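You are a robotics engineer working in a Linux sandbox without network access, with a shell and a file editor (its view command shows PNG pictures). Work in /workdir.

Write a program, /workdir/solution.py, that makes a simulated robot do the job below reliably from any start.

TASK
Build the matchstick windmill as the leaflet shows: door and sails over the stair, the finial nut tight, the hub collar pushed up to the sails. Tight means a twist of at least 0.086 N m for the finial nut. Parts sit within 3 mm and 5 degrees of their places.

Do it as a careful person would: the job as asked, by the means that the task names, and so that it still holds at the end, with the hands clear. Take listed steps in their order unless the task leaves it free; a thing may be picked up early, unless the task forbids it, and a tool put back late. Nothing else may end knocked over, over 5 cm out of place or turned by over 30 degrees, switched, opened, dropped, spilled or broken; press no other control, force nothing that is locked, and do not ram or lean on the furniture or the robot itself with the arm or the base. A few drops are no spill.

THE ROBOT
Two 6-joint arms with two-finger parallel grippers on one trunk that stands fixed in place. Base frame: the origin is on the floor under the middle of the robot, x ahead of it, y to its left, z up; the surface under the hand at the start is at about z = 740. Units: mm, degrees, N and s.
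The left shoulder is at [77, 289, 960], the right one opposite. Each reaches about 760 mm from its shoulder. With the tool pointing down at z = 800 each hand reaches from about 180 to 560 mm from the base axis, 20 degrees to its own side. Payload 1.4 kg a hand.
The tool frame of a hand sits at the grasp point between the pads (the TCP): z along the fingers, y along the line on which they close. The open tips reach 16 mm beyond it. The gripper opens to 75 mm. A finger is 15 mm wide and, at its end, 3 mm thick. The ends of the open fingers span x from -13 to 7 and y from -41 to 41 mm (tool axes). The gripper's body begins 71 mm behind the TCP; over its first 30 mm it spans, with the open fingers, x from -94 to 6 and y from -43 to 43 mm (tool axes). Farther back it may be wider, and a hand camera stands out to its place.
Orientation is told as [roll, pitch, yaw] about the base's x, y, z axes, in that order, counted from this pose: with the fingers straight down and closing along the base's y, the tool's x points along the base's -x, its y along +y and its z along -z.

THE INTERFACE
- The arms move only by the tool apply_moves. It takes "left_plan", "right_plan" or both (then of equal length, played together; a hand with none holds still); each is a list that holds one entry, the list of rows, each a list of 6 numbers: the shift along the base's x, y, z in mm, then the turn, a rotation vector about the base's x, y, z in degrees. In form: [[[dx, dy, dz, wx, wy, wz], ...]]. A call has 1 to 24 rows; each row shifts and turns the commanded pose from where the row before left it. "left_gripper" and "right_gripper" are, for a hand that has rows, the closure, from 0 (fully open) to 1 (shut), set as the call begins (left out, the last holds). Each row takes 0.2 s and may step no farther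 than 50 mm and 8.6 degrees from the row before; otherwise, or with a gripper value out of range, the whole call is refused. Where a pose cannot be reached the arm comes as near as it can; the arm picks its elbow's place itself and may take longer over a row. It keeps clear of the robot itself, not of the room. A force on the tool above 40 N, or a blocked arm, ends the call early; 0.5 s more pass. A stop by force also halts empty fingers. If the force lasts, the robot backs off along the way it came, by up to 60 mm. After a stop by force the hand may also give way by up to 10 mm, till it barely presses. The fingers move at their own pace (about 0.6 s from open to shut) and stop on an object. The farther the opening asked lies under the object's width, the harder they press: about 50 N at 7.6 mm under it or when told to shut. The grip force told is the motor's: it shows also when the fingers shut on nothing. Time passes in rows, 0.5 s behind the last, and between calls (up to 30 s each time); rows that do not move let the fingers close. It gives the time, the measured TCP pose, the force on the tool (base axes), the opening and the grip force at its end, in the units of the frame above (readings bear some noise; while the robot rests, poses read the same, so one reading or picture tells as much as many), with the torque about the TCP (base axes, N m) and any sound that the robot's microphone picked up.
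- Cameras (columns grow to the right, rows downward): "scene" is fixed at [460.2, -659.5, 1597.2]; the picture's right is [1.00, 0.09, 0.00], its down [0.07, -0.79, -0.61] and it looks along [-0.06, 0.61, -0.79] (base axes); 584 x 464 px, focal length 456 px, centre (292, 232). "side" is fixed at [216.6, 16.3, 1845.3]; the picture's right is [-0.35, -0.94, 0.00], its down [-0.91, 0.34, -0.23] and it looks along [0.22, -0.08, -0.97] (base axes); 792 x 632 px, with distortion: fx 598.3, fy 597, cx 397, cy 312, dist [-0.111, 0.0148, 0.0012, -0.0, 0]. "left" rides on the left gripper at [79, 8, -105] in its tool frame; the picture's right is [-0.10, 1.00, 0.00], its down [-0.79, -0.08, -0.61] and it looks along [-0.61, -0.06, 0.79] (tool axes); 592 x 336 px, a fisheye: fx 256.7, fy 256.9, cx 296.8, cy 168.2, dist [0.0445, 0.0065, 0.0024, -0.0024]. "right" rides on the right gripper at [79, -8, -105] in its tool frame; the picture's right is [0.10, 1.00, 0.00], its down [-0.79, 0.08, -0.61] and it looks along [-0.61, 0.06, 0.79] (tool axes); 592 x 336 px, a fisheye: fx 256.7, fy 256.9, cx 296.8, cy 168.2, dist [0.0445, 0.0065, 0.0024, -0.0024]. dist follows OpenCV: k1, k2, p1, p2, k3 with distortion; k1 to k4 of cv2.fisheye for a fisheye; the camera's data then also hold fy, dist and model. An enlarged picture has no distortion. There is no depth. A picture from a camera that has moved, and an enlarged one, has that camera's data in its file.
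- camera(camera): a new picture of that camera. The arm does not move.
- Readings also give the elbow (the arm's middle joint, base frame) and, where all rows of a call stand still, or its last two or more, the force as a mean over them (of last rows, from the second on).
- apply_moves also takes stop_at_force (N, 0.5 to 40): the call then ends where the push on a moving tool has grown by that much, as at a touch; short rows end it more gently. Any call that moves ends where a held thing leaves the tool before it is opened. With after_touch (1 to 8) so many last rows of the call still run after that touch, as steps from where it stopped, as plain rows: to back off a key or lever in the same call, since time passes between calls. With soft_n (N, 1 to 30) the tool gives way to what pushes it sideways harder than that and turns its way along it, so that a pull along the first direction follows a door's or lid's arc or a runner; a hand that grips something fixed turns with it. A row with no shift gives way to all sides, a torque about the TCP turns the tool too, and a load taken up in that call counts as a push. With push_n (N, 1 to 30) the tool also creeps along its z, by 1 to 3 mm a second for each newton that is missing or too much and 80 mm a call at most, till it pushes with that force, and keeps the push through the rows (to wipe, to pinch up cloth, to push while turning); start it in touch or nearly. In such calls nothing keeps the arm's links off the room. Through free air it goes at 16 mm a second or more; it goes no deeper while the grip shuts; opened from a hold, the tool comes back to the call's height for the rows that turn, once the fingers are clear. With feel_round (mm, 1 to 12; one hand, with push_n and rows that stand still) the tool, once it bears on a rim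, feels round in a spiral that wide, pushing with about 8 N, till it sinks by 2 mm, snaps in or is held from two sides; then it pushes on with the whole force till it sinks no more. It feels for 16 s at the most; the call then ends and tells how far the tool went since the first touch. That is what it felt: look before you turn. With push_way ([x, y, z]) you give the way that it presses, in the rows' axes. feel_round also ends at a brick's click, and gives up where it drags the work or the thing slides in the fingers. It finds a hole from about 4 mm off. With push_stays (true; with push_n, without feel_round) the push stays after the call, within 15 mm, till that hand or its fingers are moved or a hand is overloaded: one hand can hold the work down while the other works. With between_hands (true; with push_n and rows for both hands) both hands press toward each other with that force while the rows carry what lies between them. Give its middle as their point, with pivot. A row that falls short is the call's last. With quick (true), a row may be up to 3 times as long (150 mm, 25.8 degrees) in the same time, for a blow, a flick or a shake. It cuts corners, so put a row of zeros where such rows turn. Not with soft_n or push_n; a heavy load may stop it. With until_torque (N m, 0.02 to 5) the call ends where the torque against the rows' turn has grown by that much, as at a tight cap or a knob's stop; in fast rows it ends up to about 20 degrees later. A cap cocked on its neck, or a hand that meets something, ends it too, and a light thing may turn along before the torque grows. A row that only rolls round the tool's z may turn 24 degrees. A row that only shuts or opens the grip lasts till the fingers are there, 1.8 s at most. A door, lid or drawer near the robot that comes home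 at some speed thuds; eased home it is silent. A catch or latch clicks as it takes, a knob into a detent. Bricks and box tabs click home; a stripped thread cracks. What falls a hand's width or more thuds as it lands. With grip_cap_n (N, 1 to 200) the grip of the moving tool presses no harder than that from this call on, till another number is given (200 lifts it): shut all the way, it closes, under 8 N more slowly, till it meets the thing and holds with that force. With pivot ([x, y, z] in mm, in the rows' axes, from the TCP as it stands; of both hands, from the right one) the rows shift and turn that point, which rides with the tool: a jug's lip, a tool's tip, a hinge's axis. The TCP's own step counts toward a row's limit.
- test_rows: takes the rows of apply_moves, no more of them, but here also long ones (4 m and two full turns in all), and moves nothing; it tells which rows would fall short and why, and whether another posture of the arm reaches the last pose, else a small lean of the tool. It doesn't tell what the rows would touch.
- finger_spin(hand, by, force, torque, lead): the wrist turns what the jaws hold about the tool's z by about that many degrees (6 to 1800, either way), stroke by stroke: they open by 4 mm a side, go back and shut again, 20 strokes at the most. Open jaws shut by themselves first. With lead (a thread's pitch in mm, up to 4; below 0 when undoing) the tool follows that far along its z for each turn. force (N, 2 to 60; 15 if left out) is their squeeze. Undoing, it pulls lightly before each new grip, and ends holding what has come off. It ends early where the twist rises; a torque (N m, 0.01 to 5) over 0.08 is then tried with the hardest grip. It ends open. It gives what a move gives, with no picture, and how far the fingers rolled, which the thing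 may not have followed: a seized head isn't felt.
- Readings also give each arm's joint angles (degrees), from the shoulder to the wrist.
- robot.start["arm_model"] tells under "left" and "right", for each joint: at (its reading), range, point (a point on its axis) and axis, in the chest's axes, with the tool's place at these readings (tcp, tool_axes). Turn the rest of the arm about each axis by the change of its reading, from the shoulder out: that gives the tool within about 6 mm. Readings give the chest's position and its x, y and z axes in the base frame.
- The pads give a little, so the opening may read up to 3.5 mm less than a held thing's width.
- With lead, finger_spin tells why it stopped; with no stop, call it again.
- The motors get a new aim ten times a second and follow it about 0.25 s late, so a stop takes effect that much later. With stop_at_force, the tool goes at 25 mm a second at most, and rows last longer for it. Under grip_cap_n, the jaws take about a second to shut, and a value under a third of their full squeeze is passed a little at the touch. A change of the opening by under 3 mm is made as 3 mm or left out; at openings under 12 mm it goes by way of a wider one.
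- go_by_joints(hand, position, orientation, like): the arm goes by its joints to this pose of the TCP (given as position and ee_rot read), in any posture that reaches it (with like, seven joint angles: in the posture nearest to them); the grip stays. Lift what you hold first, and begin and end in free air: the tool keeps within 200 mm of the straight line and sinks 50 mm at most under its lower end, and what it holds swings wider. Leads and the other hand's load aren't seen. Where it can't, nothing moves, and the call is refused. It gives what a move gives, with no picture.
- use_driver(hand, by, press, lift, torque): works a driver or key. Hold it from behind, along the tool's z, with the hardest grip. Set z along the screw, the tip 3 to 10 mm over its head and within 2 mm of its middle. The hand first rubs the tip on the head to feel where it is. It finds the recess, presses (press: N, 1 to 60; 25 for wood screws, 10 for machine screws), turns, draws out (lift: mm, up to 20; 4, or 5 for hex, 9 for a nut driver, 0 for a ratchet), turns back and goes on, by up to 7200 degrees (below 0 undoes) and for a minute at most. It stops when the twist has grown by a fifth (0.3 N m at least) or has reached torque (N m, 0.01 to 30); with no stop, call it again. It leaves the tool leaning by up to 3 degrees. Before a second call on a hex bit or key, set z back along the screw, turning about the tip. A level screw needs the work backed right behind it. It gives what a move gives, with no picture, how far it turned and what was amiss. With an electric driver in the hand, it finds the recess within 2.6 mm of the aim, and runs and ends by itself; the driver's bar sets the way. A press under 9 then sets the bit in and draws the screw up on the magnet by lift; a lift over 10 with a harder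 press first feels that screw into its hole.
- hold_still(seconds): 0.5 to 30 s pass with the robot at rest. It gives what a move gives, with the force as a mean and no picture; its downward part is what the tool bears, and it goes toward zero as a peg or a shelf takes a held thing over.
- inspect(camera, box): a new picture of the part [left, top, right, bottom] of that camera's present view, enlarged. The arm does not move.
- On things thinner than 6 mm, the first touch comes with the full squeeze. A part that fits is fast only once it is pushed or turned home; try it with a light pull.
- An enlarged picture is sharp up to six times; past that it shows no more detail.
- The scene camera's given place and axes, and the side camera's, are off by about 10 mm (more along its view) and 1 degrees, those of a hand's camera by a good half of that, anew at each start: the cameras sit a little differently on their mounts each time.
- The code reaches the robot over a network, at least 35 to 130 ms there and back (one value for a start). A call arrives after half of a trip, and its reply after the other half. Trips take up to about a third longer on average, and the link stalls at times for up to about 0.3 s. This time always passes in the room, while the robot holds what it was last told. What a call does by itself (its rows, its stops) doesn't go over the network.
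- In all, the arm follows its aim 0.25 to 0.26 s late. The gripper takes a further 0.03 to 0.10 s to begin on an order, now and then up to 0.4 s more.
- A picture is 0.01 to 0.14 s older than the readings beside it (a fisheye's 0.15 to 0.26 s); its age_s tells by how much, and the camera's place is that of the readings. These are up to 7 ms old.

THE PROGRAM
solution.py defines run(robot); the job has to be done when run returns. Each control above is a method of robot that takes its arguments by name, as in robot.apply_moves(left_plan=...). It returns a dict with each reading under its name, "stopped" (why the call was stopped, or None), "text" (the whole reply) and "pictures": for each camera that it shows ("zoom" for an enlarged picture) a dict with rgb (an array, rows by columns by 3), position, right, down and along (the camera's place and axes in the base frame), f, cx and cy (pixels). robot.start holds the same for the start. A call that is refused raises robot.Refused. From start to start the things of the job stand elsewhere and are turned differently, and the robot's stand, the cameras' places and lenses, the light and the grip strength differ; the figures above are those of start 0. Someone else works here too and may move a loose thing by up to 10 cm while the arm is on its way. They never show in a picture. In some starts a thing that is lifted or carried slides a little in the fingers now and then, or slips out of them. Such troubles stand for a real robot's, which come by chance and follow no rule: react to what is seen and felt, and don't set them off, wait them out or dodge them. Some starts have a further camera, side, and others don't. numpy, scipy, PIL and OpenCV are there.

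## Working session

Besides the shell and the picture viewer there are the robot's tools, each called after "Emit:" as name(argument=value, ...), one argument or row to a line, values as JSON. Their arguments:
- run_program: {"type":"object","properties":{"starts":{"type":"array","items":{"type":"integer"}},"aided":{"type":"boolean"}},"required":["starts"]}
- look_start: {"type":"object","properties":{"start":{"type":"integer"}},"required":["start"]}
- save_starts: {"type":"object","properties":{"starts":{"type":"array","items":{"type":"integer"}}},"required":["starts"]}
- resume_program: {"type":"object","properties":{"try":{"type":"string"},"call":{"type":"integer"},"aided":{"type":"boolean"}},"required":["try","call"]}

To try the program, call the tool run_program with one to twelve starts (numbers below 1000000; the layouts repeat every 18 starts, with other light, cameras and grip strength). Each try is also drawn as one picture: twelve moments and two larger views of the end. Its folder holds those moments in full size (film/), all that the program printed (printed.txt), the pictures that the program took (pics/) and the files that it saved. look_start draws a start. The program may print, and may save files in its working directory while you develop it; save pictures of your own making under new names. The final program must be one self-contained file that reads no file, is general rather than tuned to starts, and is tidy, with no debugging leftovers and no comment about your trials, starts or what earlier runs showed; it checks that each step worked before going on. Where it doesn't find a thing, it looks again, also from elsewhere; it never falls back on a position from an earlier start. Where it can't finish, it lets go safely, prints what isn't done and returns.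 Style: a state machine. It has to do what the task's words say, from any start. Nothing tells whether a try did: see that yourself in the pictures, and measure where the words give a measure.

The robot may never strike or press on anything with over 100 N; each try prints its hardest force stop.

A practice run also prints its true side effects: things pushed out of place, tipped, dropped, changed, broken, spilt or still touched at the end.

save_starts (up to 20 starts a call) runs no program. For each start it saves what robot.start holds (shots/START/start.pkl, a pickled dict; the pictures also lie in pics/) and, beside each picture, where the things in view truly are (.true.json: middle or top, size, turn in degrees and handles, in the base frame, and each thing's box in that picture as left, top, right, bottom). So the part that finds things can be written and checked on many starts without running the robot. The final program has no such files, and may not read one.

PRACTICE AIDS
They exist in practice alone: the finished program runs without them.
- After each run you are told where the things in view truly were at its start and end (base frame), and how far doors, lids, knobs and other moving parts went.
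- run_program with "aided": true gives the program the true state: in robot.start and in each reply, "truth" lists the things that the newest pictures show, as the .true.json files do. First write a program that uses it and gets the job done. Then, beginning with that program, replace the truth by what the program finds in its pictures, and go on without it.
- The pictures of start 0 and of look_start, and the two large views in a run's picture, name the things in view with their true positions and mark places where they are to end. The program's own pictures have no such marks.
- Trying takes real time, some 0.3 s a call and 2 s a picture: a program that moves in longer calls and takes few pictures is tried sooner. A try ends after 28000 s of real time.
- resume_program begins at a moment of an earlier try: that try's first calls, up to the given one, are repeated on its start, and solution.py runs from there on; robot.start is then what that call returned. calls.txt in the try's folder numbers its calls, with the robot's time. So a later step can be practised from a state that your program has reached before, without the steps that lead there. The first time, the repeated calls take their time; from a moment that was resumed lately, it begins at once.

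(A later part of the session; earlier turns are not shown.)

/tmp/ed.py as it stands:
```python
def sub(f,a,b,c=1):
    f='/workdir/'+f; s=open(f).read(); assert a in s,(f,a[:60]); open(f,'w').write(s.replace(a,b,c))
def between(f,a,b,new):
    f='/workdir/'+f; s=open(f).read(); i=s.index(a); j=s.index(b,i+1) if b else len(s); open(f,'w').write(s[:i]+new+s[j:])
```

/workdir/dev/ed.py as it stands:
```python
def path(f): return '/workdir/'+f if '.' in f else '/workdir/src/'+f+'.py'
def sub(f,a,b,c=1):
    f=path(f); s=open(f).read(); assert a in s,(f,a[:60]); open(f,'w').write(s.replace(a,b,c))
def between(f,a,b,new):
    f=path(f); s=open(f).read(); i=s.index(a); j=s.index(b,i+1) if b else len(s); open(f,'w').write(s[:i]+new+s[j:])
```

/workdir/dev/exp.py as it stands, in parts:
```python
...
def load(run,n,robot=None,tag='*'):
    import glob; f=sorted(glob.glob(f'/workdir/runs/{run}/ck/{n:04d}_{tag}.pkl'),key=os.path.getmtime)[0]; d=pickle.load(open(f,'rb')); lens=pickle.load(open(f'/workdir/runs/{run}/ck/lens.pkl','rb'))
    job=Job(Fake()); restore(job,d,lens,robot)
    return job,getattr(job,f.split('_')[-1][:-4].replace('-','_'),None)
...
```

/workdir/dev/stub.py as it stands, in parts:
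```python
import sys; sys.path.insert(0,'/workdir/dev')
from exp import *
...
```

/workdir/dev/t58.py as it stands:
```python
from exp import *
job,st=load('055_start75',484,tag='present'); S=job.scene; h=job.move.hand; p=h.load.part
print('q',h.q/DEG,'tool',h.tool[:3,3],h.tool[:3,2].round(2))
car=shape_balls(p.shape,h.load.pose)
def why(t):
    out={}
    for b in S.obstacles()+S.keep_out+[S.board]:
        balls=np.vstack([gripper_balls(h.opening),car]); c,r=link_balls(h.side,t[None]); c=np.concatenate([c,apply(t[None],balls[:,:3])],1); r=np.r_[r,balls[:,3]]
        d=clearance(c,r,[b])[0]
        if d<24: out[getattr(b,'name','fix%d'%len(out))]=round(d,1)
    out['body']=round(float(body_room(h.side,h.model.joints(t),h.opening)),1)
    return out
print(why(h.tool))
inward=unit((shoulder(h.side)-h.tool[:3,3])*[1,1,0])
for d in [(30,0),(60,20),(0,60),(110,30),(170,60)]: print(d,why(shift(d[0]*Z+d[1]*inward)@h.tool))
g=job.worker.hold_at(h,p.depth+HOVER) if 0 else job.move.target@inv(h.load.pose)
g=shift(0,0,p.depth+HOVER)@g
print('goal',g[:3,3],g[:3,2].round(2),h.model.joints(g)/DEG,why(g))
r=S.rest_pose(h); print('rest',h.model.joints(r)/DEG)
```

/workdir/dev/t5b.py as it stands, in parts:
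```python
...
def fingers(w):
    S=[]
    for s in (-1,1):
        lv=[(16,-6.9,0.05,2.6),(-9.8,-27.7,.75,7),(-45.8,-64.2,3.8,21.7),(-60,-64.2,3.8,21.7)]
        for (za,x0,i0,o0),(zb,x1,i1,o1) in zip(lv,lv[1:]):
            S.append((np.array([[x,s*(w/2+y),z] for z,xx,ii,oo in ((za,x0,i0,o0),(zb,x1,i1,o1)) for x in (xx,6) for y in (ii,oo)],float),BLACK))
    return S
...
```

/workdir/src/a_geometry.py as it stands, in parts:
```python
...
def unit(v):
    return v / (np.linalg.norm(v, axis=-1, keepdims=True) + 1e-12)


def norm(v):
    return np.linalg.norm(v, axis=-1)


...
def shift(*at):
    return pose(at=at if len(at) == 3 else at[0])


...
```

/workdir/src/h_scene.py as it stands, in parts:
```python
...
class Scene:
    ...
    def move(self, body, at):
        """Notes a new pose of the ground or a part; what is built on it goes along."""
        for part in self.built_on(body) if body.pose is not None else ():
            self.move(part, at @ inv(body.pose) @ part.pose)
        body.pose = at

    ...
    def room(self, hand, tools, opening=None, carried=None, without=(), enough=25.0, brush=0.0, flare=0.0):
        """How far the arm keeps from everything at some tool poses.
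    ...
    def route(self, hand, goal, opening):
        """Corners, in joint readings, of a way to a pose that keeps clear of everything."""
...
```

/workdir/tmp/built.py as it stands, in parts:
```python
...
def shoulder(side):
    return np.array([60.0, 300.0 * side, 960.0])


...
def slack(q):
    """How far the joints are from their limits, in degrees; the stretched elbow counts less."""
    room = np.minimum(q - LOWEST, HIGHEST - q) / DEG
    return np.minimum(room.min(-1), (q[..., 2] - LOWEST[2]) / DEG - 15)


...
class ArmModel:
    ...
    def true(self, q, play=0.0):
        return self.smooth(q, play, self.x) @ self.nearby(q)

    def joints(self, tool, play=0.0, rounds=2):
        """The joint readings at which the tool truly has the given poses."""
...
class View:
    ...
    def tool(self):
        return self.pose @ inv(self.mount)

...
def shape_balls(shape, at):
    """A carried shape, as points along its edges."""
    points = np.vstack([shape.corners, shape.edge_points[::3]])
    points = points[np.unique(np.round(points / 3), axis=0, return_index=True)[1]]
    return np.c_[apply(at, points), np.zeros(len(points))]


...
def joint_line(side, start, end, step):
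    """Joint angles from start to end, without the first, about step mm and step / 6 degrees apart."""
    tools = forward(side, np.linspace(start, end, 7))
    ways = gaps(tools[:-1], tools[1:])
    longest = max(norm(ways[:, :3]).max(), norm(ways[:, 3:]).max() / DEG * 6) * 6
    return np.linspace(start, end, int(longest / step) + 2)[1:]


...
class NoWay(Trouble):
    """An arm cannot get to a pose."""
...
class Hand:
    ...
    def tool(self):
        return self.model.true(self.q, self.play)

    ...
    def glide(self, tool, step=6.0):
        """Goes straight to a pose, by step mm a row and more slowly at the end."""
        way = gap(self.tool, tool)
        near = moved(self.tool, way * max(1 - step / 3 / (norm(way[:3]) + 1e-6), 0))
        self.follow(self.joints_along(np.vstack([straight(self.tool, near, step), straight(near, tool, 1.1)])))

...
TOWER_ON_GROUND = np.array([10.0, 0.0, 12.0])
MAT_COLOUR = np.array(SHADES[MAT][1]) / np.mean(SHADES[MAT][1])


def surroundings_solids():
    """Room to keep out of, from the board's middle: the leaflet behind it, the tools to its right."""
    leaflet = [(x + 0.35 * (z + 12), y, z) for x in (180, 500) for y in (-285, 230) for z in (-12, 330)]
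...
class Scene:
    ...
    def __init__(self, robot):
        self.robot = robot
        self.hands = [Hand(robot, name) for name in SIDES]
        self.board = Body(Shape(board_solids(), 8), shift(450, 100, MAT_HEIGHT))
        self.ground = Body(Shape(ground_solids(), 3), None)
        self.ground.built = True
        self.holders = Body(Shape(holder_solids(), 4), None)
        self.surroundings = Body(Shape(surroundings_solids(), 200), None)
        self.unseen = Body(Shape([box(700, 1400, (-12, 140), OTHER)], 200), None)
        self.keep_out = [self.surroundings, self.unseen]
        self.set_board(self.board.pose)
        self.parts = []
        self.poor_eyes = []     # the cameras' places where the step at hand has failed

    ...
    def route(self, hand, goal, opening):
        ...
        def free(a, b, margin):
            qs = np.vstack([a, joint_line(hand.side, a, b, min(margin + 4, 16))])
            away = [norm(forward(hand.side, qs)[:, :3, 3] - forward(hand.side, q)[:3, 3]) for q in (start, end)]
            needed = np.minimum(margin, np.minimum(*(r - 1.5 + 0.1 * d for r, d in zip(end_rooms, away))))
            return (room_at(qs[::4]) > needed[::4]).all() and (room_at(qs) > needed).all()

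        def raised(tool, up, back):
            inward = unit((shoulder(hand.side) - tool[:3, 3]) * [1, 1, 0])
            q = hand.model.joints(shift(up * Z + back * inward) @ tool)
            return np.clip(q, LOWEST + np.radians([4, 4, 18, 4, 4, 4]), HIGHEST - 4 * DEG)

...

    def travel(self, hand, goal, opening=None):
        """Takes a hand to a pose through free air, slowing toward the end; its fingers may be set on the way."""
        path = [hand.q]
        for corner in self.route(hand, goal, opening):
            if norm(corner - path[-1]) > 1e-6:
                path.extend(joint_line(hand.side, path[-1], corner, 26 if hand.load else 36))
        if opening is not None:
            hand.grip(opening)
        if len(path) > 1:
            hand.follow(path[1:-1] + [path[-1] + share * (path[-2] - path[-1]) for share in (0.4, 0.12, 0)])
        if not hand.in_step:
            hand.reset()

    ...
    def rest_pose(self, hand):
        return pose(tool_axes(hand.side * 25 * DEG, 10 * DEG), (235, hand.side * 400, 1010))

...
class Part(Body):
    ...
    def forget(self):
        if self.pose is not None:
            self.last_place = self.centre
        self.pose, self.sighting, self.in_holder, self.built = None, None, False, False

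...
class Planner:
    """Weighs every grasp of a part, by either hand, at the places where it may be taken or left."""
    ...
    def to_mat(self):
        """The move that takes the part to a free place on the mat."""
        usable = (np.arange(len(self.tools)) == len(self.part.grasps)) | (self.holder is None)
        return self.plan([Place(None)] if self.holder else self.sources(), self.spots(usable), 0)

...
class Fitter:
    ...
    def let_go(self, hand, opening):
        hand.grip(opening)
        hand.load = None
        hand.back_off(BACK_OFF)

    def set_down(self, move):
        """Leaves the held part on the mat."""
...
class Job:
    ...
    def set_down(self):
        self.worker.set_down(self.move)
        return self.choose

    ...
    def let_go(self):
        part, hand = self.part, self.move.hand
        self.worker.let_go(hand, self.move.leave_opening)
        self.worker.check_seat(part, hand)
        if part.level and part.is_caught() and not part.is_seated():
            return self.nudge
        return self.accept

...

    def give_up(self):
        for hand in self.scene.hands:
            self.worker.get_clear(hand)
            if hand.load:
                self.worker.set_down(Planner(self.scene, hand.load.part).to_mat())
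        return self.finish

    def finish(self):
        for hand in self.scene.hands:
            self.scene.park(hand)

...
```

```bash
cd /workdir; cat src/l_work.py
```

```text
from k_find import *

# ----------------------------------------------------------------------------
# Handling: taking a part, setting it down, and joining it to the mill
# ----------------------------------------------------------------------------

GRIP_FORCE = 25.0
BLOCKED = 7.0           # how far the fingers may miss a grasp without something being in their way
SEATED = 0.9            # how far a part may fall short of its seat
# How far, between two looks, the ground may move, the tower's top, a part on it (upright or level) and a held part.
GROUND_PLAY, TOWER_PLAY = spread([0.5, 0.5, 0.1], [0.1, 0.1, 0.5]), spread([1, 1, 0.4], [1, 1, 2])
SEAT_PLAY = {False: spread(0.3, [0.7, 0.7, 1.5]), True: spread([1.5, 0.6, 0.6], 1.5)}
GRIP_PLAY = spread([1, 0.25, 1], [0.7, 2, 0.7])


class Fitter:
    """Takes parts and puts them together."""

    def __init__(self, scene, finder):
        self.scene, self.finder = scene, finder

    def reach_in(self, hand, tool):
        """Goes from the stand-off to a grasp: first into line, then along the fingers."""
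        near = tool @ shift(0, 0, -20)
        nearer = tool @ shift(0, 0, -4)
        hand.follow(hand.joints_along(np.vstack([straight(hand.tool, near, 6), straight(near, nearer, 4),
                                                 straight(nearer, tool, 1.1)])))
        for tolerance, beyond in ((2.5, 0), (4.5, 0.6)):
            missed = gap(hand.tool, tool)
            if tolerance < norm(missed[:3]) < 1.6 * BLOCKED:
                hand.glide(moved(tool, beyond * missed), 2)

    def close_on(self, hand, part, width, force=GRIP_FORCE):
        hand.squeeze(force)
        note('closed', hand.opening, width)  #dev
        if not max(width - 4.5, 0.8) < hand.opening < width + 1.2:
            raise Trouble(f"the fingers have not closed on the {part.name} as they should")

    def grip(self, part, move, tool):
        """Goes in from the stand-off and closes the fingers on a part."""
        hand = move.hand
        self.reach_in(hand, tool)
        missed = gap(np.eye(4), inv(hand.tool) @ tool)
        note('missed', missed)  #dev
        if norm(missed[:3]) > BLOCKED:
            hand.back_off(BACK_OFF - norm(missed[:3]))
            raise Trouble(f"something keeps the fingers from the {part.name}")
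        self.close_on(hand, part, move.grasp.width)
        hand.load = Load(part, move.grasp, small_motion(missed * [1, 0, 1, 0, 1, 0]) @ inv(move.grasp.tool))
        part.holder, part.sighting, part.in_holder, part.handled = None, None, False, True

    def take(self, part, move):
        """Grips a part and lifts it."""
        scene, hand = self.scene, move.hand
        skew = inv(part.pose) @ move.source
        scene.park(scene.other(hand))
        scene.travel(hand, move.source @ move.grasp.tool @ shift(0, 0, -BACK_OFF), move.pick_opening)
        self.finder.confirm(hand, part)
        self.grip(part, move, part.pose @ skew @ move.grasp.tool)
        hand.glide(part.lift(part.pose) @ hand.tool)
        part.pose = hand.tool @ hand.load.pose
        self.check_load(hand)

    def come_to_seat(self, part, move):
        """Stands off a part that is on its way to its seat, with the other camera watching."""
        scene, hand = self.scene, move.hand
        scene.park(scene.other(hand))
        scene.travel(hand, part.pose @ move.grasp.tool @ shift(0, 0, -BACK_OFF), move.pick_opening)
        points = apply(np.array([part.goal(), part.pose]), part.skin.samples[:10]).reshape(-1, 3)
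        scene.watch(scene.other(hand), points, [part, part.parent], [part.goal() @ move.grasp.tool])
        if self.check_seat(part, hand) is None:
            raise Missing(part)

    def check_load(self, hand):
        """Refines how a part sits in the hand, if the hand's own camera shows it well enough."""
        part = hand.load.part
        centre = apply(hand.tool @ hand.load.pose, part.shape.centre)
        with contextlib.suppress(Unseen):
            self.finder.sight_load(hand, [self.scene.look(hand, centre, part.shape.radius + 25)])

    def let_go(self, hand, opening):
        hand.grip(opening)
        hand.load = None
        hand.back_off(BACK_OFF)

    def set_down(self, move):
        """Leaves the held part on the mat."""
        hand, part = move.hand, move.hand.load.part
        self.scene.travel(hand, shift(LIFT * Z) @ move.target @ inv(hand.load.pose))
        self.check_load(hand)
        hand.glide(shift(8 * Z) @ move.target @ inv(hand.load.pose))
        hand.glide(shift(-1.5 * Z) @ move.target @ inv(hand.load.pose), 3)
        part.pose = self.finder.settle(part, (hand.tool @ hand.load.pose)[None])[0][0]
        self.let_go(hand, move.leave_opening)
        with contextlib.suppress(Elsewhere, Missing):
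            self.finder.confirm(hand, part)

    def get_clear(self, hand):
        """Takes a hand away from what it touches; it keeps a part unless that is caught on its seat."""
        hand.reset()
        if hand.load and hand.opening < max(hand.load.grasp.width - 6, 0.8):
            hand.load.part.pose = hand.tool @ hand.load.pose
            hand.load.part.forget()
            hand.load = None
        if hand.load and not hand.load.part.is_caught():
            part, at = hand.load.part, hand.tool @ hand.load.pose
            if part.is_at_seat(at) or apply(at, part.shape.corners)[:, 2].min() < MAT_HEIGHT + 20:
                hand.glide(part.lift(at) @ hand.tool, 3)
            return
        if hand.reply[f"{hand.name}_grasp_force"] > 3:
            hand.grip(hand.opening + 12)
        hand.load = None
        backs = np.array([0, 12, 24, 36])
        rooms = self.scene.room(hand, hand.tool @ shift(np.outer(-backs, Z)), enough=12)
        if rooms.argmax():
            hand.back_off(backs[rooms.argmax()])

    # Joining

    def views_of_joint(self, hand, part, at=None, strained=False):
        at = hand.tool @ hand.load.pose if at is None else at
        middle = (apply(at, part.shape.centre) + apply(part.goal(), part.mouth)) / 2
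        scene, radius = self.scene, max(part.shape.radius + 25, 55)
        return [scene.look(hand, middle, radius, strained), scene.look(scene.other(hand), middle, radius)]

    def disturbances(self, part, pushed):
        """The ways in which the tower may have given way, likeliest first, each with a handicap."""
        scene, height = self.scene, part.parent.centre[2]
        yield np.eye(4), 0
        for share in (0.5, 1) if part.level and pushed > 2 else ():
            yield scene.lean(share * pushed * part.way, height), 0.01
        if part.parent is not scene.ground:
            yield part.parent.place() @ inv(part.parent.pose), 0.06
        for angle in (-6, 6, -12, 12, -18, 18, -24, 24) if part.parent is not scene.ground else ():
            yield scene.twist(angle * DEG), 0.1

    def guess_joint(self, part, at, motion, view, reach, hand):
        """Guesses, by body, at a part, its parent, what else is on that, and the hand that holds it."""
        parent = part.parent
        play = (GROUND_PLAY if parent is self.scene.ground else TOWER_PLAY) * (reach / 2.5) ** 2
        guesses = {parent: Guess(parent.shape, motion @ parent.pose, play)}
        for other in self.scene.built_on(parent):
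            guesses[other] = Guess(other.shape, motion @ other.pose, SEAT_PLAY[other.level], guesses[parent])
        if hand:
            guesses[hand] = Guess(hand.gripper().shape, view.tool, spread(0.25, 0.1), view)
            guesses[part] = Guess(part.shape, at, oriented(GRIP_PLAY, view.tool), guesses[hand])
        else:
            guesses[part] = Guess(part.shape, motion @ at, spread(1.5, 3), guesses[parent])
        return guesses

    def share_of_mill(self, part, fits):
        """How well a part's parent, and what is on that, are seen."""
        own = [fits[body] for body in [part.parent, *self.scene.built_on(part.parent)]]
        return np.average([fit.share for fit in own], weights=[fit.expected + 1e-6 for fit in own])

    def fit_joint(self, part, at, views, reach, hand=None, pushed=0.0):
        """Fits a part together with the mill, however that has given way, and moves the views to match."""
        scene, tries = self.scene, []
        for motion, handicap in self.disturbances(part, pushed):
            if tries and max(tries)[0] > (0.55 if handicap > 0.05 else 0.8):
                break
            own = [copy.copy(view) for view in views]
            guesses = self.guess_joint(part, at, motion, own[0], reach, hand)
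            below = [Body(body.shape, motion @ body.pose) if body in scene.parts and body.built else body
                     for body in scene.standing(guesses)]
            fits = dict(zip(guesses, fit_together(list(guesses.values()), own, below, reach)))
            tries.append((self.share_of_mill(part, fits) - handicap, len(tries), fits, own))
        *_, fits, own = max(tries)
        views[:] = own
        note('joint', part, at, fits, views)  #dev
        return fits

    def take_over(self, part, fits, strained=False):
        """Notes the fitted poses. Under strain the mill gives way a little, so the parent's pose at rest is kept."""
        if not strained:
            self.scene.move(part.parent, fits[part.parent].pose)
        back = part.parent.pose @ inv(fits[part.parent].pose)
        for other in self.scene.built_on(part.parent):
            if fits[other].share > 0.4:
                self.scene.move(other, back @ fits[other].pose)
        self.scene.move(part, back @ fits[part].pose)

    def fit_held(self, hand, views, reaches, pushed):
        """Fits a held part at its joint, searching farther if need be; gives the fits and their views."""
        load, tries = hand.load, []
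        cocked = norm(gap(load.centred(), load.pose)[3:]) > 1.5 * DEG
        for reach in reaches:
            for held in [load.centred()] + [load.pose] * int(cocked):
                own = list(views)
                fits = self.fit_joint(load.part, own[0].tool @ held, own, reach, hand, pushed)
                shares = fits[load.part].share, self.share_of_mill(load.part, fits), fits[hand].share
                tries.append((sum(shares), -len(tries), min(shares[:2]), fits, own))
            if max(tries)[2] > 0.53:
                break
        return max(tries)[3:]

    def measure(self, hand, strained=False, thorough=False):
        """Finds the held part and the mill from both cameras; tells by how much the mill has given way."""
        part, views = hand.load.part, self.views_of_joint(hand, hand.load.part, strained=strained)
        pushed = part.miss(part.pose)[0] - part.miss(views[0].tool @ hand.load.pose)[0] if strained else 0
        fits, views = self.fit_held(hand, views, (4 if strained or thorough else 2.5, 8), pushed)
        if thorough or fits[part].share < (0.3 if strained and part.level else 0.5):
            self.finder.sight_load(hand, [copy.copy(view) for view in views], thorough)
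            fits, views = self.fit_held(hand, views, (2.5,), pushed)
        if fits[part].share < (0.3 if strained else 0.42) or self.share_of_mill(part, fits) < 0.42:
            raise Unseen(f"the {part.name} and its seat are not seen well")
        if fits[part].share > 0.5 or not strained:
            hand.load.pose = inv(views[0].tool) @ fits[part].pose
        if not strained:
            self.scene.adopt([hand, self.scene.other(hand)], views)
        given = norm(gap(part.parent.pose, fits[part.parent].pose)[:3])
        self.take_over(part, fits, strained)
        note('measured', part, strained)  #dev
        return given

    def hold_at(self, hand, short):
        """The tool's pose that holds the part so far short of its seat."""
        return hand.load.part.goal(short) @ inv(hand.load.pose)

    def present(self, move):
        """Brings the held part before its seat and the other camera to watch, and checks how it is held."""
        scene, hand, part = self.scene, move.hand, move.hand.load.part
        meant = hand.load.pose = hand.load.pose @ inv(move.target) @ part.goal(part.halt)
        scene.park(scene.other(hand))
        scene.travel(hand, self.hold_at(hand, part.depth + HOVER))
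        points = apply(np.array([part.goal(0), part.goal(part.depth + 4)]), part.skin.samples[:10])
        ends = [about(part.goal()[:3, 3], turn(Z, angle)) @ self.hold_at(hand, part.halt)
                for angle in sorted({0, part.twist / 2, part.twist}, key=abs)]
        scene.watch(scene.other(hand), points.reshape(-1, 3), [part.parent], ends + [ends[-1] @ shift(0, 0, -BACK_OFF)])
        self.measure(hand, thorough=True)
        return meant

    def enter(self, hand, misses):
        """Aims the held part's mouth at the tight place; tells whether it has found it.

        The aim allows for the misses of earlier tries, to which that of this try is added.
        """
        part = hand.load.part
        for hover in (4.5, 7, 9):
            hand.glide(part.skew() @ self.hold_at(hand, part.depth + hover), 3)
            if part.entered(hand.tool @ hand.load.pose) < part.gate - part.depth - 2:
                break
        self.measure(hand)
        gate = apply(part.skew() @ part.goal(part.gate - (0.7 if part.level else 0.3)), part.mouth)
        way = (part.skew() @ part.parent.pose)[:3, :3] @ part.way
        aside = 0.4 * (len(misses) > 2) * self.finder.random.normal(size=3) - sum(misses) / (len(misses) + 1.5)
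        spot = gate + aside - (aside @ way) * way
        hand.peck(apply(hand.load.pose, part.mouth), spot, way, 4.5)
        misses.append(np.zeros(3))
        note('peck', part.entered(hand.tool @ hand.load.pose), hand.force)  #dev
        if not part.level and 0 < part.entered(hand.tool @ hand.load.pose) < 3.5:
            hand.glide(self.hold_at(hand, part.gate - 6), 2)
        if part.entered(hand.tool @ hand.load.pose) < (-1 if part.level else 1):
            return False
        self.measure(hand, strained=True)
        note('entered', part.entered(part.pose), part.astray(part.pose))  #dev
        misses[-1] = np.clip(apply(part.pose, part.mouth) - spot, -3, 3)
        return part.entered(part.pose) > 1.5 or part.level and part.astray(part.pose) < 1.25

    def steering(self, part, rise):
        """The motion that lifts the front of the head by some degrees and turns it toward its place."""
        head, engaged = part.parent, part.entered(part.pose) > 3
        yaw = np.clip(gap(head.pose, head.place())[5], -3 * DEG, 3 * DEG) * engaged
        return self.scene.twist(yaw) @ about(apply(head.pose, 25 * X), turn(Y, rise * DEG))

    def press_down(self, hand):
        """Lowers the held part until it is at its seat or goes no farther; tells whether it would stay on."""
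        part, stalls = hand.load.part, 0
        short = part.miss(part.pose)[0]
        while short > SEATED + 0.6 * stalls and stalls < 3:
            hand.glide(self.hold_at(hand, -1.5 - 1.5 * stalls), 3)
            self.measure(hand, strained=True)
            before, short = short, part.miss(part.pose)[0]
            note('push', short, hand.force)  #dev
            stalls += before - short < 2
        return part.is_caught()

    def slide_on(self, hand):
        """Slides the held part along, step by step, as far as it goes easily; tells whether it would stay on."""
        part, stalls, given = hand.load.part, 0, 0
        short = part.miss(part.pose)[0]
        while short - part.halt > SEATED + 0.6 * stalls and stalls < (2 if part.is_caught() else 4):
            entered = part.entered(part.pose)
            if stalls and entered < 0.3:
                return False
            steering = self.steering(part, part.rise + (0, -1.2, 1, 0)[stalls])
            if given > 3.5:
                hand.glide(steering @ self.hold_at(hand, short - 1), 2)
            aim = self.hold_at(hand, max(short - np.clip(entered + 4, 5.5, 9), part.halt - 0.5 - stalls))
            hand.glide(steering @ (part.skew() if entered < 3 else np.eye(4)) @ aim, 3)
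            try:
                given = self.measure(hand, strained=True)
            except Unseen:
                part.pose = hand.tool @ hand.load.pose
                return entered > 2 and part.is_caught()
            before, short = short, part.miss(part.pose)[0]
            note('push', short, given, hand.force)  #dev
            stalls += before - short < 1.5
        if given > 3.5 and part.is_caught():
            hand.glide(self.steering(part, part.rise) @ self.hold_at(hand, short - 1.5), 2)
            with contextlib.suppress(Unseen):
                self.measure(hand, strained=True)
        return part.is_caught()

    def nudge(self, part, move):
        """Pushes a level part home with the finger tips. As it is not held, it finds its own way."""
        hand, tool = move.hand, move.grasp.tool
        self.reach_in(hand, part.pose @ tool)
        for beyond in (2, 2.5, 3, 4, 4):
            touch = part.pose @ shift(PUSH_GAP * part.way) @ tool
            way = gap(touch, self.steering(part, part.rise) @ part.goal(-PUSH_GAP - beyond) @ tool)
            hand.glide(touch, 2)
            hand.glide(moved(touch, way * min(1, 10 / norm(way[:3]))), 2)
            hand.glide(shift(-(PUSH_GAP + 3) * part.way) @ hand.tool, 1.5)
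            part.pose = part.goal(max(part.miss(part.pose)[0] - 10, 0))
            short = self.check_seat(part, hand)
            if short is None or short < SEATED:
                break
            hand.glide(part.pose @ tool, 3)
        hand.back_off(BACK_OFF)

    def check_seat(self, part, hand):
        """Finds from both cameras how far a part that is not held falls short of its seat; None if it is not there."""
        expected = np.clip(0 if part.pose is None else part.miss(part.pose)[0], 0, part.depth)
        views, part.built = self.views_of_joint(hand, part, part.goal(expected)), False
        fits = self.fit_joint(part, part.goal(expected), views, 3)
        if self.share_of_mill(part, fits) > 0.42 and fits[part].share < 0.7:
            self.take_over(part, fits)
            tries = [fit_shape(part.shape, part.goal(short), spread(1.5, 3), views, self.scene.standing([part]), 3)
                     for short in np.arange(0, part.depth + 2, 4)]
            best = max(tries, key=lambda fit: fit.share)
            if best.share > fits[part].share + 0.05:
                fits = self.fit_joint(part, best.pose, views, 2)
        if min(fits[part].share, self.share_of_mill(part, fits)) < 0.42 or fits[part].count < 15:
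            part.forget()
            return None
        self.scene.adopt([hand, self.scene.other(hand)], views)
        self.take_over(part, fits)
        note('seat', part, *part.miss(part.pose))  #dev
        return part.miss(part.pose)[0]

    def face_seat(self, part):
        """Puts both cameras where they see a part's seat from different sides."""
        scene, points = self.scene, apply(part.goal(), part.skin.samples[:16])
        first, second = self.finder.random.permutation(scene.hands)
        scene.park(second)
        scene.face(first, points, [part], (230, 290, 360), self.finder.random.uniform(30, 70) * DEG)
        scene.watch(second, points, [part])
```

```bash
cd /workdir; cat src/j_plan.py
```

```text
from i_parts import *

# ----------------------------------------------------------------------------
# Planning: with which hand and grasp a part gets to its seat, if need be by way of the mat
# ----------------------------------------------------------------------------

BACK_OFF = 42.0         # how far along the fingers a hand stands off before and after a grasp
REGRASP_COST = 14.0
NEIGHBOURHOOD = 60.0    # how near another part has to be to hinder a grasp
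HANDY_DISTANCE = 400.0  # how far ahead of the robot a part is easiest to take


def alike(tools, tool):
    return norm(gaps(tools, tool[None]) * [1, 1, 1, 40, 40, 40]) < 12


class Move:
    """One carry of a part: the hand, the grasp, its opening at both ends, and the part's pose there."""

    def __init__(self, part, hand, grasp, openings, source, target, final):
        self.part, self.hand, self.grasp = part, hand, grasp
        self.source, self.target, self.final = source, target, final
        self.pick_opening, self.leave_opening = openings


class Place:
    """A pose at which a part may be taken or left, the motions made there, and how much less it is liked.

    The fingers may come askew by a rotation; as they close, they turn the part.
    """

    def __init__(self, at, motions=(shift(LIFT / 2 * Z), shift(LIFT * Z)), cost=0.0, seat=False, askew=None,
                 grasps=True):
        self.pose, self.motions, self.cost = at, np.array(motions), cost
        self.seat, self.askew, self.grasps = seat, askew, grasps

    def tools(self, grasped):
        """The tool's poses for one or more grasps, given in the part's frame."""
        tools = self.pose @ grasped
        return tools if self.askew is None else about((tools @ shift(PAD))[..., :3, 3], self.askew) @ tools


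class Planner:
    """Weighs every grasp of a part, by either hand, at the places where it may be taken or left."""

    def __init__(self, scene, part, unheeded=(), grasps=None):
        self.scene, self.part, self.unheeded = scene, part, [part, *unheeded]
        self.holder = next((hand for hand in scene.hands if hand.load), None)
        self.grasps = list(grasps or part.grasps)
        if self.holder:
            load = self.holder.load
            self.grasps.append(Grasp(inv(load.pose), load.grasp.width, 0, load.grasp.openings))
        self.tools = np.array([grasp.tool for grasp in self.grasps])
        self.costs = np.array([grasp.cost for grasp in self.grasps], float)
        self.checked, self.cost, self.legs = {}, np.inf, []

    def reach_costs(self, place):
        """By hand and grasp, the cost of the arm's posture at the part, in the motions, and backed off."""
        tools = place.tools(self.tools)
        usable = np.flatnonzero((tools[:, 2, 2] < 0.45) & place.grasps)
        tools, costs = tools[usable], np.full((2, len(tools)), np.inf)
        if not len(usable):
            return costs
        ends = np.stack([tools, tools @ shift(0, 0, -BACK_OFF)] + [motion @ tools for motion in place.motions[1:]])
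        joints = np.stack([hand.model.joints(ends, rounds=0) for hand in self.scene.hands], -3)
        least, stretch = slack(joints).min(0), np.maximum(90 - joints[0, ..., 2] / DEG, 0)
        flatness = np.maximum(np.arccos(np.clip(-tools[:, 2, 2], -1, 1)) / DEG - 45, 0)
        swing = np.maximum(np.abs(joints[0, ..., 4] / DEG - 90) - 50, 0)
        cost = ((np.maximum(20 - least, 0) / 7) ** 2
                + ((flatness / 25) ** 2 + (stretch / 20) ** 2 + (swing / 14) ** 2) * (2.8 if place.seat else 1))
        for h, hand in enumerate(self.scene.hands):
            free = np.flatnonzero(least[h] > 5)
            if len(free):
                room = body_room(hand.side, joints[:, h, free]).min(0)
                cramped = (np.maximum((40 if place.seat else 22) - room, 0) / 5.5) ** 2
                costs[h, usable[free]] = np.where(room > 2, cost[h, free] + cramped + place.cost, np.inf)
        return costs

    def room(self, hand, grasp, place):
        """The cost of what stands round a grasp, and the opening to come or go with."""
        tool, best = place.tools(grasp.tool), (np.inf, None)
        needed, wanted = (-1.0, -1.0) if self.holder and grasp is self.grasps[-1] else (0.0, 1.2)
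        options = dict(without=self.unheeded, enough=8, brush=5, flare=0.06 * place.seat)
        ways = np.array([tool @ shift(0, 0, -back) for back in (0, 12, 26, BACK_OFF)])
        shut = self.scene.room(hand, np.array([tool, *(place.motions @ tool)]), grasp.width, **options).min()
        for opening in grasp.openings if shut > needed else ():
            least = min(shut, self.scene.room(hand, ways, opening, **options).min())
            if place.askew is not None:
                balls = gripper_balls(opening)
                least = min(least, clearance(apply(ways, balls[:, :3]), balls[:, 3], [self.part], 8).min())
            cost = (8 - least) ** 2 / 10 + (16 - min(opening - grasp.width, 16)) / 4 + 25 * (least < wanted)
            if least > needed and cost < best[0]:
                best = cost, opening
            if least > min(4, shut - 0.1) or least < -6:
                break
        return best

    def sources(self):
        """The ways to take the part where it is: squarely, or askew if it lies free on the table."""
        part = self.part
        lift = part.lift(part.pose)[:3, 3]
        places = [Place(part.pose, (shift(lift / 2), shift(lift)))]
        if part.pose[2, 3] < MAT_HEIGHT + 30 and not part.in_holder and not part.is_at_seat(part.pose):
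            widths = np.array([grasp.width for grasp in self.grasps])
            places += [Place(part.pose, cost=abs(angle) / 2.5, askew=turn(Z, angle * DEG),
                             grasps=(widths < 20) | (abs(angle) < 15)) for angle in (-20, -10, 10, 20)]
            thin = widths < 8
            hinge = np.cross(Z, (part.pose @ self.tools[thin.argmax()])[:3, 1])
            places += [Place(part.pose, cost=abs(angle) / 1.5, askew=turn(unit(hinge), angle * DEG), grasps=thin)
                       for angle in (-12, 12) if thin.any() and norm(hinge) > 0.9]
        return places

    def goals(self):
        part = self.part
        goal = part.goal(part.halt)
        motions = [part.goal(share * (part.depth + HOVER)) @ inv(goal) for share in (0.5, 1)]
        if part.twist:
            motions += [about(goal[:3, 3], turn(Z, share * part.twist)) for share in (0.5, 1)]
        return [Place(goal @ s, motions, seat=True) for s in part.symmetries]

    def free_points(self):
        """Points on the mat with room for the part, spread over the board and thickest where both hands reach."""
        part, board = self.part, self.scene.board
        half = BOARD_SIZE / 2 - min(part.shape.radius, 45) - 8
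        points = apply(board.pose, [(x, y, 0) for x in np.linspace(-half[0], half[0], 9)
                                    for y in np.linspace(-half[1], half[1], 31)])
        column = points[:, None] + np.outer([5, 25, 50], Z)
        room = clearance(column, np.zeros(3), self.scene.obstacles([part]), 130) - part.shape.radius
        wanted, chosen = self.scene.next_part(), []
        if wanted is not part and wanted.pose is not None:
            kept_free = wanted.shape.radius + part.shape.radius + 2 * NEIGHBOURHOOD
            room = np.minimum(room, norm(points - wanted.centre) - kept_free)
        for k in np.argsort(norm((points[:, :2] - [HANDY_DISTANCE, 0]) / [10, 16]) - np.minimum(room, 30)):
            if room[k] > 6 and all(norm(points[k] - other) > 60 + abs(other[1]) / 8 for other in chosen):
                chosen.append(points[k])
        return chosen[:13]

    def clear_of_floor(self, rest):
        """By grasp, whether the hand keeps off a plane on which the part rests."""
        tools, lowest = rest @ self.tools, np.zeros(len(self.tools))
        openings = np.array([grasp.openings[-1] for grasp in self.grasps])
        for opening in set(openings):
            balls, own = gripper_balls(opening), openings == opening
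            lowest[own] = (apply(tools[own], balls[:, :3])[..., 2] - balls[:, 3]).min(1)
        return lowest > -3.5

    def spots(self, usable):
        """Places where the part could be left on the mat for another grasp, if it comes by a usable one."""
        part, points, spots = self.part, self.free_points(), []
        for rest, tilt in part.rests:
            sides = {tuple((rest @ s)[2, :3].round(2) + 0): rest @ s for s in part.symmetries}
            sides = sorted(((side, self.clear_of_floor(side)) for side in sides.values()),
                           key=lambda option: -(option[1] & usable).sum())
            for k, (side, clear) in enumerate(sides[:2] if tilt > part.least_tilt else ()):
                if k == 0 or (clear & usable).any():
                    spots += [Place(pose(turn(Z, yaw * DEG), point) @ side, grasps=clear,
                                    cost=(max(20 - tilt / DEG, 0) / 6) ** 2)
                              for point in points for yaw in range(0, 360, 30)]
        return spots

    def to_seat(self):
        """The first move of the cheapest way to the seat."""
        return self.plan([Place(None)] if self.holder else self.sources(), self.goals(), 3)

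    def to_mat(self):
        """The move that takes the part to a free place on the mat."""
        usable = (np.arange(len(self.tools)) == len(self.part.grasps)) | (self.holder is None)
        return self.plan([Place(None)] if self.holder else self.sources(), self.spots(usable), 0)

    def cost_of(self, way):
        with contextlib.suppress(NoWay):
            way(self)
        return self.cost

    def hindrance(self):
        """A loose part nearby that is worth moving aside before this one is taken, or None."""
        scene, part = self.scene, self.part
        best, least = None, self.cost_of(Planner.to_seat) - REGRASP_COST
        reach = part.shape.radius + NEIGHBOURHOOD * (1 if least < 25 else 3)
        near = [other for other in scene.parts if other is not part and not other.built and other.pose is not None
                and norm(other.centre - part.centre) < reach + other.shape.radius]
        for other in near:
            cost = Planner(scene, part, [other]).cost_of(Planner.to_seat) if least > 4 else np.inf
            if cost < least:
                cost += Planner(scene, other).cost_of(Planner.to_mat) / 2
            if cost < least:
                best, least = other, cost
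        if least == np.inf and near and Planner(scene, part, near).cost_of(Planner.to_seat) < least:
            movable = [other for other in near if Planner(scene, other).cost_of(Planner.to_mat) < least]
            best = min(movable, key=lambda other: norm(other.centre - part.centre), default=None)
        return best

    def in_place(self, motions):
        """A grasp by which the part can be given some motions where it is."""
        place = Place(self.part.pose, motions)
        return self.plan([place], [place], 0)

    def plan(self, sources, goals, regrasps):
        hands, places = self.scene.hands, sources + goals
        table = np.array([np.full((2, len(self.tools)), np.inf) if place.pose is None else self.reach_costs(place)
                          for place in places])
        if self.holder:
            table[0, hands.index(self.holder), -1] = 0
            self.checked[0, hands.index(self.holder), len(self.tools) - 1] = None
        for hand, grasp, tool in self.part.shunned:
            table[:, hands.index(hand), alike(self.tools, grasp.tool)] += 3
            for k, place in enumerate(places):
                if place.pose is not None:
                    table[k, hands.index(hand), alike(place.tools(self.tools), tool)] += 3

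        def check(k, h, g):
            """Adds the cost of the room round a grasp, once; tells whether that was new."""
            if (k, h, g) in self.checked:
                return False
            cost, self.checked[k, h, g] = self.room(hands[h], self.grasps[g], places[k])
            table[k, h, g] += cost
            return cost > 0

        for allowed in sorted({0, regrasps}):
            if allowed:
                for k, h, g in zip(*np.nonzero(np.isfinite(table[:1]))):
                    check(k, h, g)
                spots = self.spots(np.isfinite(table[0]).any(0))
                table, places = np.array([*table, *map(self.reach_costs, spots)]), places + spots
            while True:
                self.cost, self.legs = self.cheapest(table, len(sources), len(sources + goals), allowed)
                if not any([check(k, h, g) for ends, h, g in self.legs for k in ends]):
                    break
            if self.cost < REGRASP_COST + 6:
                break
        if not self.legs:
            raise NoWay(f"no hand can take the {self.part.name} to its place")
        (first, last), h, g = self.legs[0]
        source = None if places[first].pose is None else places[first].tools(self.tools[g]) @ inv(self.tools[g])
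        return Move(self.part, hands[h], self.grasps[g], (self.checked[first, h, g], self.checked[last, h, g]),
                    source, places[last].pose, places[last].seat)

    def cheapest(self, table, goals, spots, regrasps):
        """The least cost from a source to a goal, and the carries: their two places, hand and grasp.

        The table's rows are sources, from goals on goals, and from spots on spots.
        """
        flat = table.reshape(len(table), -1)
        live = np.flatnonzero(np.isfinite(flat[goals:]).any(0))
        flat, own = flat[:, live], np.tile(self.costs, table.shape[1])[live]
        onward = np.full(len(table), np.inf)
        onward[goals:spots], stages = 0, []
        for _ in range(regrasps + 1 if len(live) else 0):
            ends = (flat + onward[:, None]).argmin(0)
            totals = flat + (flat[ends, np.arange(len(ends))] + onward[ends] + own)
            stages.append((ends, totals.argmin(1)))
            onward[spots:] = totals[spots:].min(1) + REGRASP_COST
        if not stages or not np.isfinite(totals[:goals].min()):
            return np.inf, []
        legs, place = [], totals[:goals].min(1).argmin()
        for ends, choices in stages[::-1]:
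            choice = choices[place]
            legs.append(((place, ends[choice]), *divmod(live[choice], len(self.costs))))
            place = ends[choice]
            if place < spots:
                break
        return totals[:goals].min(), legs
```

```bash
cd /workdir; export OMP_NUM_THREADS=1 OPENBLAS_NUM_THREADS=1; cp -r src tmp/src_055; cd dev; python3 t58.py; grep -n '==\|!!\|plan' ../runs/055_start75/log.txt | sed -n '/nut/,$p' | head -40
```

```text
q [ 5.  43.8 90.6 31.8 74.7 74. ] tool [507.  169.7 799.5] [ 0.2 -0.2 -0.9]
{'gallery': np.float64(22.8), 'head': np.float64(11.3), 'roof': np.float64(12.2), 'body': 252.1}
(30, 0) {'head': np.float64(7.5), 'roof': np.float64(12.9), 'body': 253.8}
(60, 20) {'narrow tier': np.float64(22.2), 'head': np.float64(3.0), 'roof': np.float64(11.5), 'body': 246.1}
(0, 60) {'fix0': np.float64(13.4), 'door tier': np.float64(11.1), 'wide tier': np.float64(10.1), 'gallery': np.float64(-1.1), 'medium tier': np.float64(8.2), 'narrow tier': np.float64(-1.5), 'head': np.float64(-20.9), 'roof': np.float64(-7.1), 'body': 215.4}
(110, 30) {'head': np.float64(8.2), 'roof': np.float64(22.6), 'body': 242.1}
(170, 60) {'head': np.float64(20.0), 'body': 229.9}
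goal [380.  172.3 982.4] [ 1.  -0.  -0.2] [ 35.  -22.7 158.1 -34.3 122.7   6.6] {'head': np.float64(11.9), 'roof': np.float64(21.3), 'body': 98.2}
rest [-31.1 -12.8 108.2  74.3  87.9  -6.5]
323:474 == locate finial nut 954s
324:474 == make_room finial nut 954s
325:474 == plan finial nut 956s
326:474  plan L cost 22.1 w 17.8 open 33.8 33.8 lean 80 q [ 35. -17. 161. -43. 122.   7.]
327:474 == take finial nut 959s
332:484 == plan finial nut 981s
333:484  plan L cost 10.1 w 17.8 open None 33.8 lean 80 q [ 35. -18. 161. -43. 123.   7.]
334:484 == present finial nut 981s
335:484 !! the left arm finds no free way route<travel<present<present<run
336:484 == recover finial nut 982s
337:486 == plan finial nut 985s
338:486  plan L cost 13.1 w 17.8 open None 33.8 lean 80 q [ 35. -18. 161. -43. 123.   7.]
339:486 == present finial nut 985s
340:486 !! the left arm finds no free way route<travel<present<present<run
341:486 == recover finial nut 986s
342:488 == plan finial nut 988s
343:488  plan L cost 22.1 w 17.8 open None 33.8 lean 80 q [ 35. -18. 161. -43. 123.   7.]
344:488 == present finial nut 989s
345:488 !! the left arm finds no free way route<travel<present<present<run
346:488 == recover finial nut 990s
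347:490 !! the left arm finds no free way route<travel<set_down<recover<run
348:490 == recover finial nut 997s
349:492 == plan finial nut 1002s
350:492  plan L cost 28.4 w 17.8 open None 33.8 lean 80 q [ 47.  -2. 140. -12. 162.  36.]
351:492 == present finial nut 1004s
352:492 !! the left arm finds no free way route<travel<present<present<run
353:492 == recover finial nut 1004s
354:494 == plan finial nut 1008s
355:494  plan L cost 19.1 w 17.8 open None 33.8 lean 80 q [ 35. -18. 161. -43. 123.   7.]
356:494 == present finial nut 1008s
357:494 !! the left arm finds no free way route<travel<present<present<run
358:494 == recover finial nut 1009s
359:496 !! the left arm finds no free way route<travel<set_down<recover<run
360:496 == recover finial nut 1017s
361:498 == plan finial nut 1023s
362:498  plan L cost 37.4 w 17.8 open None 33.8 lean 80 q [ 47.  -2. 140. -12. 162.  36.]
363:498 == present finial nut 1025s
364:498 !! the left arm finds no free way route<travel<present<present<run
365:498 == recover finial nut 1026s
366:500 == plan finial nut 1030s
```

```bash
cd /workdir; export OMP_NUM_THREADS=1 OPENBLAS_NUM_THREADS=1; grep -n "random" src/*.py | head -20; cat > tmp/e1.py <<'EOF'
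import sys; sys.path.insert(0,'/workdir/dev')
from ed import *
between('h_scene','''        def raised(tool, up, back):''','''    def travel(self''','''        def shifted(tool, step):
            return np.clip(hand.model.joints(shift(step) @ tool),
                           LOWEST + np.radians([4, 4, 18, 4, 4, 4]), HIGHEST - 4 * DEG)

        def detours(tool, own, margin):
            inward = unit((shoulder(hand.side) - tool[:3, 3]) * [1, 1, 0])
            steps = np.array(DETOURS) @ [Z, inward, -tool[:3, 2]]
            return [(norm(step), q) for step in steps for q in [shifted(tool, step) if step.any() else own]
                    if free(own, q, margin)]

        rest = hand.model.joints(self.rest_pose(hand))
        for margin in (20, 10, 4):
            if free(start, end, margin):
                return [end]
            outs, ins = detours(hand.tool, start, margin), detours(goal, end, margin)
            for (_, a), (_, b) in sorted(itertools.product(outs, ins), key=lambda p: p[0][0] + p[1][0]):
                if free(a, b, margin):
                    return [a, b, end]
            a, b = (next((q for _, q in ways if free(q, rest, margin)), None) for ways in (outs, ins))
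            if a is not None and b is not None:
                return [a, rest, b, end]

        def way_to_rest(own):
            """Tries random steps, each from the end of an earlier one, until the way to the rest pose is free."""
            ways = [[own]]
            for _ in range(200):
                way = ways[int(len(ways) * self.random.random() ** 0.5)]
                q = shifted(hand.model.true(way[-1]), self.random.normal(25 * Z, 40))
                if free(way[-1], q, 4):
                    ways.append(way + [q])
                    if free(q, rest, 4):
                        return ways[-1]
            raise NoWay(f"the {hand.name} arm finds no free way")

        return way_to_rest(start) + [rest] + way_to_rest(end)[::-1]

''')
sub('h_scene','''MAT_COLOUR = np.array(SHADES[MAT][1]) / np.mean(SHADES[MAT][1])
''','''MAT_COLOUR = np.array(SHADES[MAT][1]) / np.mean(SHADES[MAT][1])
# Steps that take a hand out of a tight place: up, toward the shoulder, and back along the fingers.
DETOURS = [(0, 0, 0), (30, 0, 0), (60, 20, 0), (0, 60, 0), (0, 0, 60), (110, 30, 0), (50, 110, 0), (110, -30, 30),
           (170, 60, 0), (130, 150, 0), (190, -20, 0), (240, 130, 0)]
''')
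sub('h_scene','''        self.parts = []
        self.poor''','''        self.parts, self.random = [], np.random.default_rng(0)
        self.poor''')
EOF
python3 tmp/e1.py
```

```text
src/c_shapes.py:91:        some = np.random.default_rng(0).integers((len(points), count), size=(220, 2)).T
src/e_vision.py:273:        random, root = np.random.default_rng(0), np.linalg.cholesky(doubt)
src/e_vision.py:274:        tries, rows = random.normal(size=(3000, 6)) * 1.5, np.arange(len(slopes)) * len(offsets)
src/e_vision.py:279:            tries = np.vstack([best, np.repeat(best, 15, 0) + random.normal(size=(600, 6)) * width])
src/k_find.py:112:        self.scene, self.random = scene, np.random.default_rng(0)
src/k_find.py:152:        random, count, board = self.random, len(rays), self.scene.board.pose[:3, 3]
src/k_find.py:155:        rests = rests[np.maximum(random.integers(-len(rests) // 3, len(rests), count), 0)]
src/k_find.py:156:        poses = pose(turn(Z, random.uniform(0, 2 * np.pi, count)), spots) @ rests
src/k_find.py:159:        tilt = random.uniform(-25, 40, count).clip(0) * DEG * (np.abs(beyond.max(1)) < part.shape.radius + 10)
src/k_find.py:161:        own = random.choice(part.skin.samples[part.skin.sample_materials == part.colour], count)
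src/k_find.py:180:                steps = self.random.normal(size=(len(best) * 40, 6)) * width
src/k_find.py:181:                steps *= self.random.uniform(0.2, 1.2, (len(steps), 1))
src/k_find.py:240:            picked = self.random.choice(len(rays), 700, p=chance / chance.sum())
src/k_find.py:244:            picked = self.random.choice(np.flatnonzero(close), 600)
src/k_find.py:280:        for swing in np.radians([45, -35] + self.random.uniform(-10, 10, 2)):
src/k_find.py:310:        swings, looks, views = np.radians([0, 50, -50] + self.random.uniform(-10, 10, 3)), [], []
src/l_work.py:246:        aside = 0.4 * (len(misses) > 2) * self.finder.random.normal(size=3) - sum(misses) / (len(misses) + 1.5)
src/l_work.py:345:        first, second = self.finder.random.permutation(scene.hands)
src/l_work.py:347:        scene.face(first, points, [part], (230, 290, 360), self.finder.random.uniform(30, 70) * DEG)
src/m_screw.py:147:            scene.face(hand, points, built, (300, 360, 420), self.finder.random.uniform(42, 58) * DEG)
```

```bash
cd /workdir; export OMP_NUM_THREADS=1 OPENBLAS_NUM_THREADS=1; cat > tmp/e2.py <<'EOF'
import sys; sys.path.insert(0,'/workdir/dev')
from ed import *
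sub('h_scene','''            for _ in range(200):
                way = ways''','''            for margin in np.linspace(12, 4, 200):
                way = ways''')
sub('h_scene','''                if free(way[-1], q, 4):
                    ways.append(way + [q])
                    if free(q, rest, 4):''','''                if free(way[-1], q, margin):
                    ways.append(way + [q])
                    if free(q, rest, margin):''')
sub('k_find','self.scene, self.random = scene, np.random.default_rng(0)','self.scene, self.random = scene, scene.random')
sub('l_work','self.finder.random','self.scene.random',9)
sub('m_screw','self.finder.random','scene.random',9)
sub('l_work','first, second = self.scene.random','first, second = scene.random')
sub('l_work','(230, 290, 360), self.scene.random','(230, 290, 360), scene.random')
sub('l_work','''    def get_clear(self, hand):''','''    def put_away(self, hand):
        """Leaves the held part at a free place on the mat, or else as low as there is room right under the hand."""
        part = hand.load.part
        with contextlib.suppress(NoWay):
            return self.set_down(Planner(self.scene, part).to_mat())
        tools = shift(np.outer(np.arange(0, -300, -3), Z)) @ hand.tool
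        rooms = self.scene.room(hand, tools, carried=shape_balls(part.shape, hand.load.pose), enough=4)
        free = (rooms > min(0, rooms[0] - 1)) & (slack(hand.model.joints(tools)) > 2)
        hand.glide(tools[max(np.cumprod(free).sum() - 1, 0)], 3)
        part.pose = hand.tool @ hand.load.pose
        part.forget()
        self.let_go(hand, hand.opening + 12)

    def get_clear(self, hand):''')
between('n_job','''    def give_up(self):''','''    def finish(self):''','''    def give_up(self):
        for hand in self.scene.hands:
            with contextlib.suppress(Trouble):
                self.worker.get_clear(hand)
            if hand.load:
                self.worker.put_away(hand)
        return self.finish

''')
EOF
python3 tmp/e2.py; cat > dev/t59.py <<'EOF'
from exp import *
import h_scene
job,st=load('055_start75',484,tag='present'); S=job.scene; h=job.move.hand; p=h.load.part
g=shift(0,0,p.depth+HOVER)@job.move.target@inv(h.load.pose)
car=shape_balls(p.shape,h.load.pose)
def show():
    t=time.time(); R=S.route(h,g,None); path=[h.q]
    for c in R: path.extend(joint_line(h.side,path[-1],c,6))
    T=h.model.true(np.array(path)); r=S.room(h,T,None,car)
    print('%.1fs'%(time.time()-t),len(R),len(path),'min room',r.min().round(1),[h.model.true(q)[:3,3].round() for q in R])
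show()
h_scene.DETOURS[:]=[(0,0,0)]
for i in range(4):
    try: show()
    except NoWay as e: print(e)
EOF
cd dev; python3 t59.py
```

```text
0.3s 3 164 min room 9.9 [array([526., 164., 989.]), array([380., 172., 982.]), array([380., 172., 982.])]
0.3s 7 208 min room 11.3 [array([507., 169., 800.]), array([511., 139., 788.]), array([519.,  99., 805.]), array([514., 130., 890.]), array([ 235.,  400., 1010.]), array([ 441.,  226., 1039.]), array([380., 172., 982.])]
0.3s 6 212 min room 10.2 [array([507., 169., 800.]), array([533., 118., 841.]), array([ 235.,  400., 1010.]), array([361., 194., 986.]), array([408., 125., 981.]), array([380., 172., 982.])]
0.4s 6 207 min room 9.9 [array([507., 169., 800.]), array([522., 146., 830.]), array([551., 180., 901.]), array([ 235.,  400., 1010.]), array([ 349.,  115., 1018.]), array([380., 172., 982.])]
0.3s 5 200 min room 9.5 [array([507., 169., 800.]), array([528., 150., 881.]), array([ 235.,  400., 1010.]), array([ 378.,  161., 1073.]), array([380., 172., 982.])]
```

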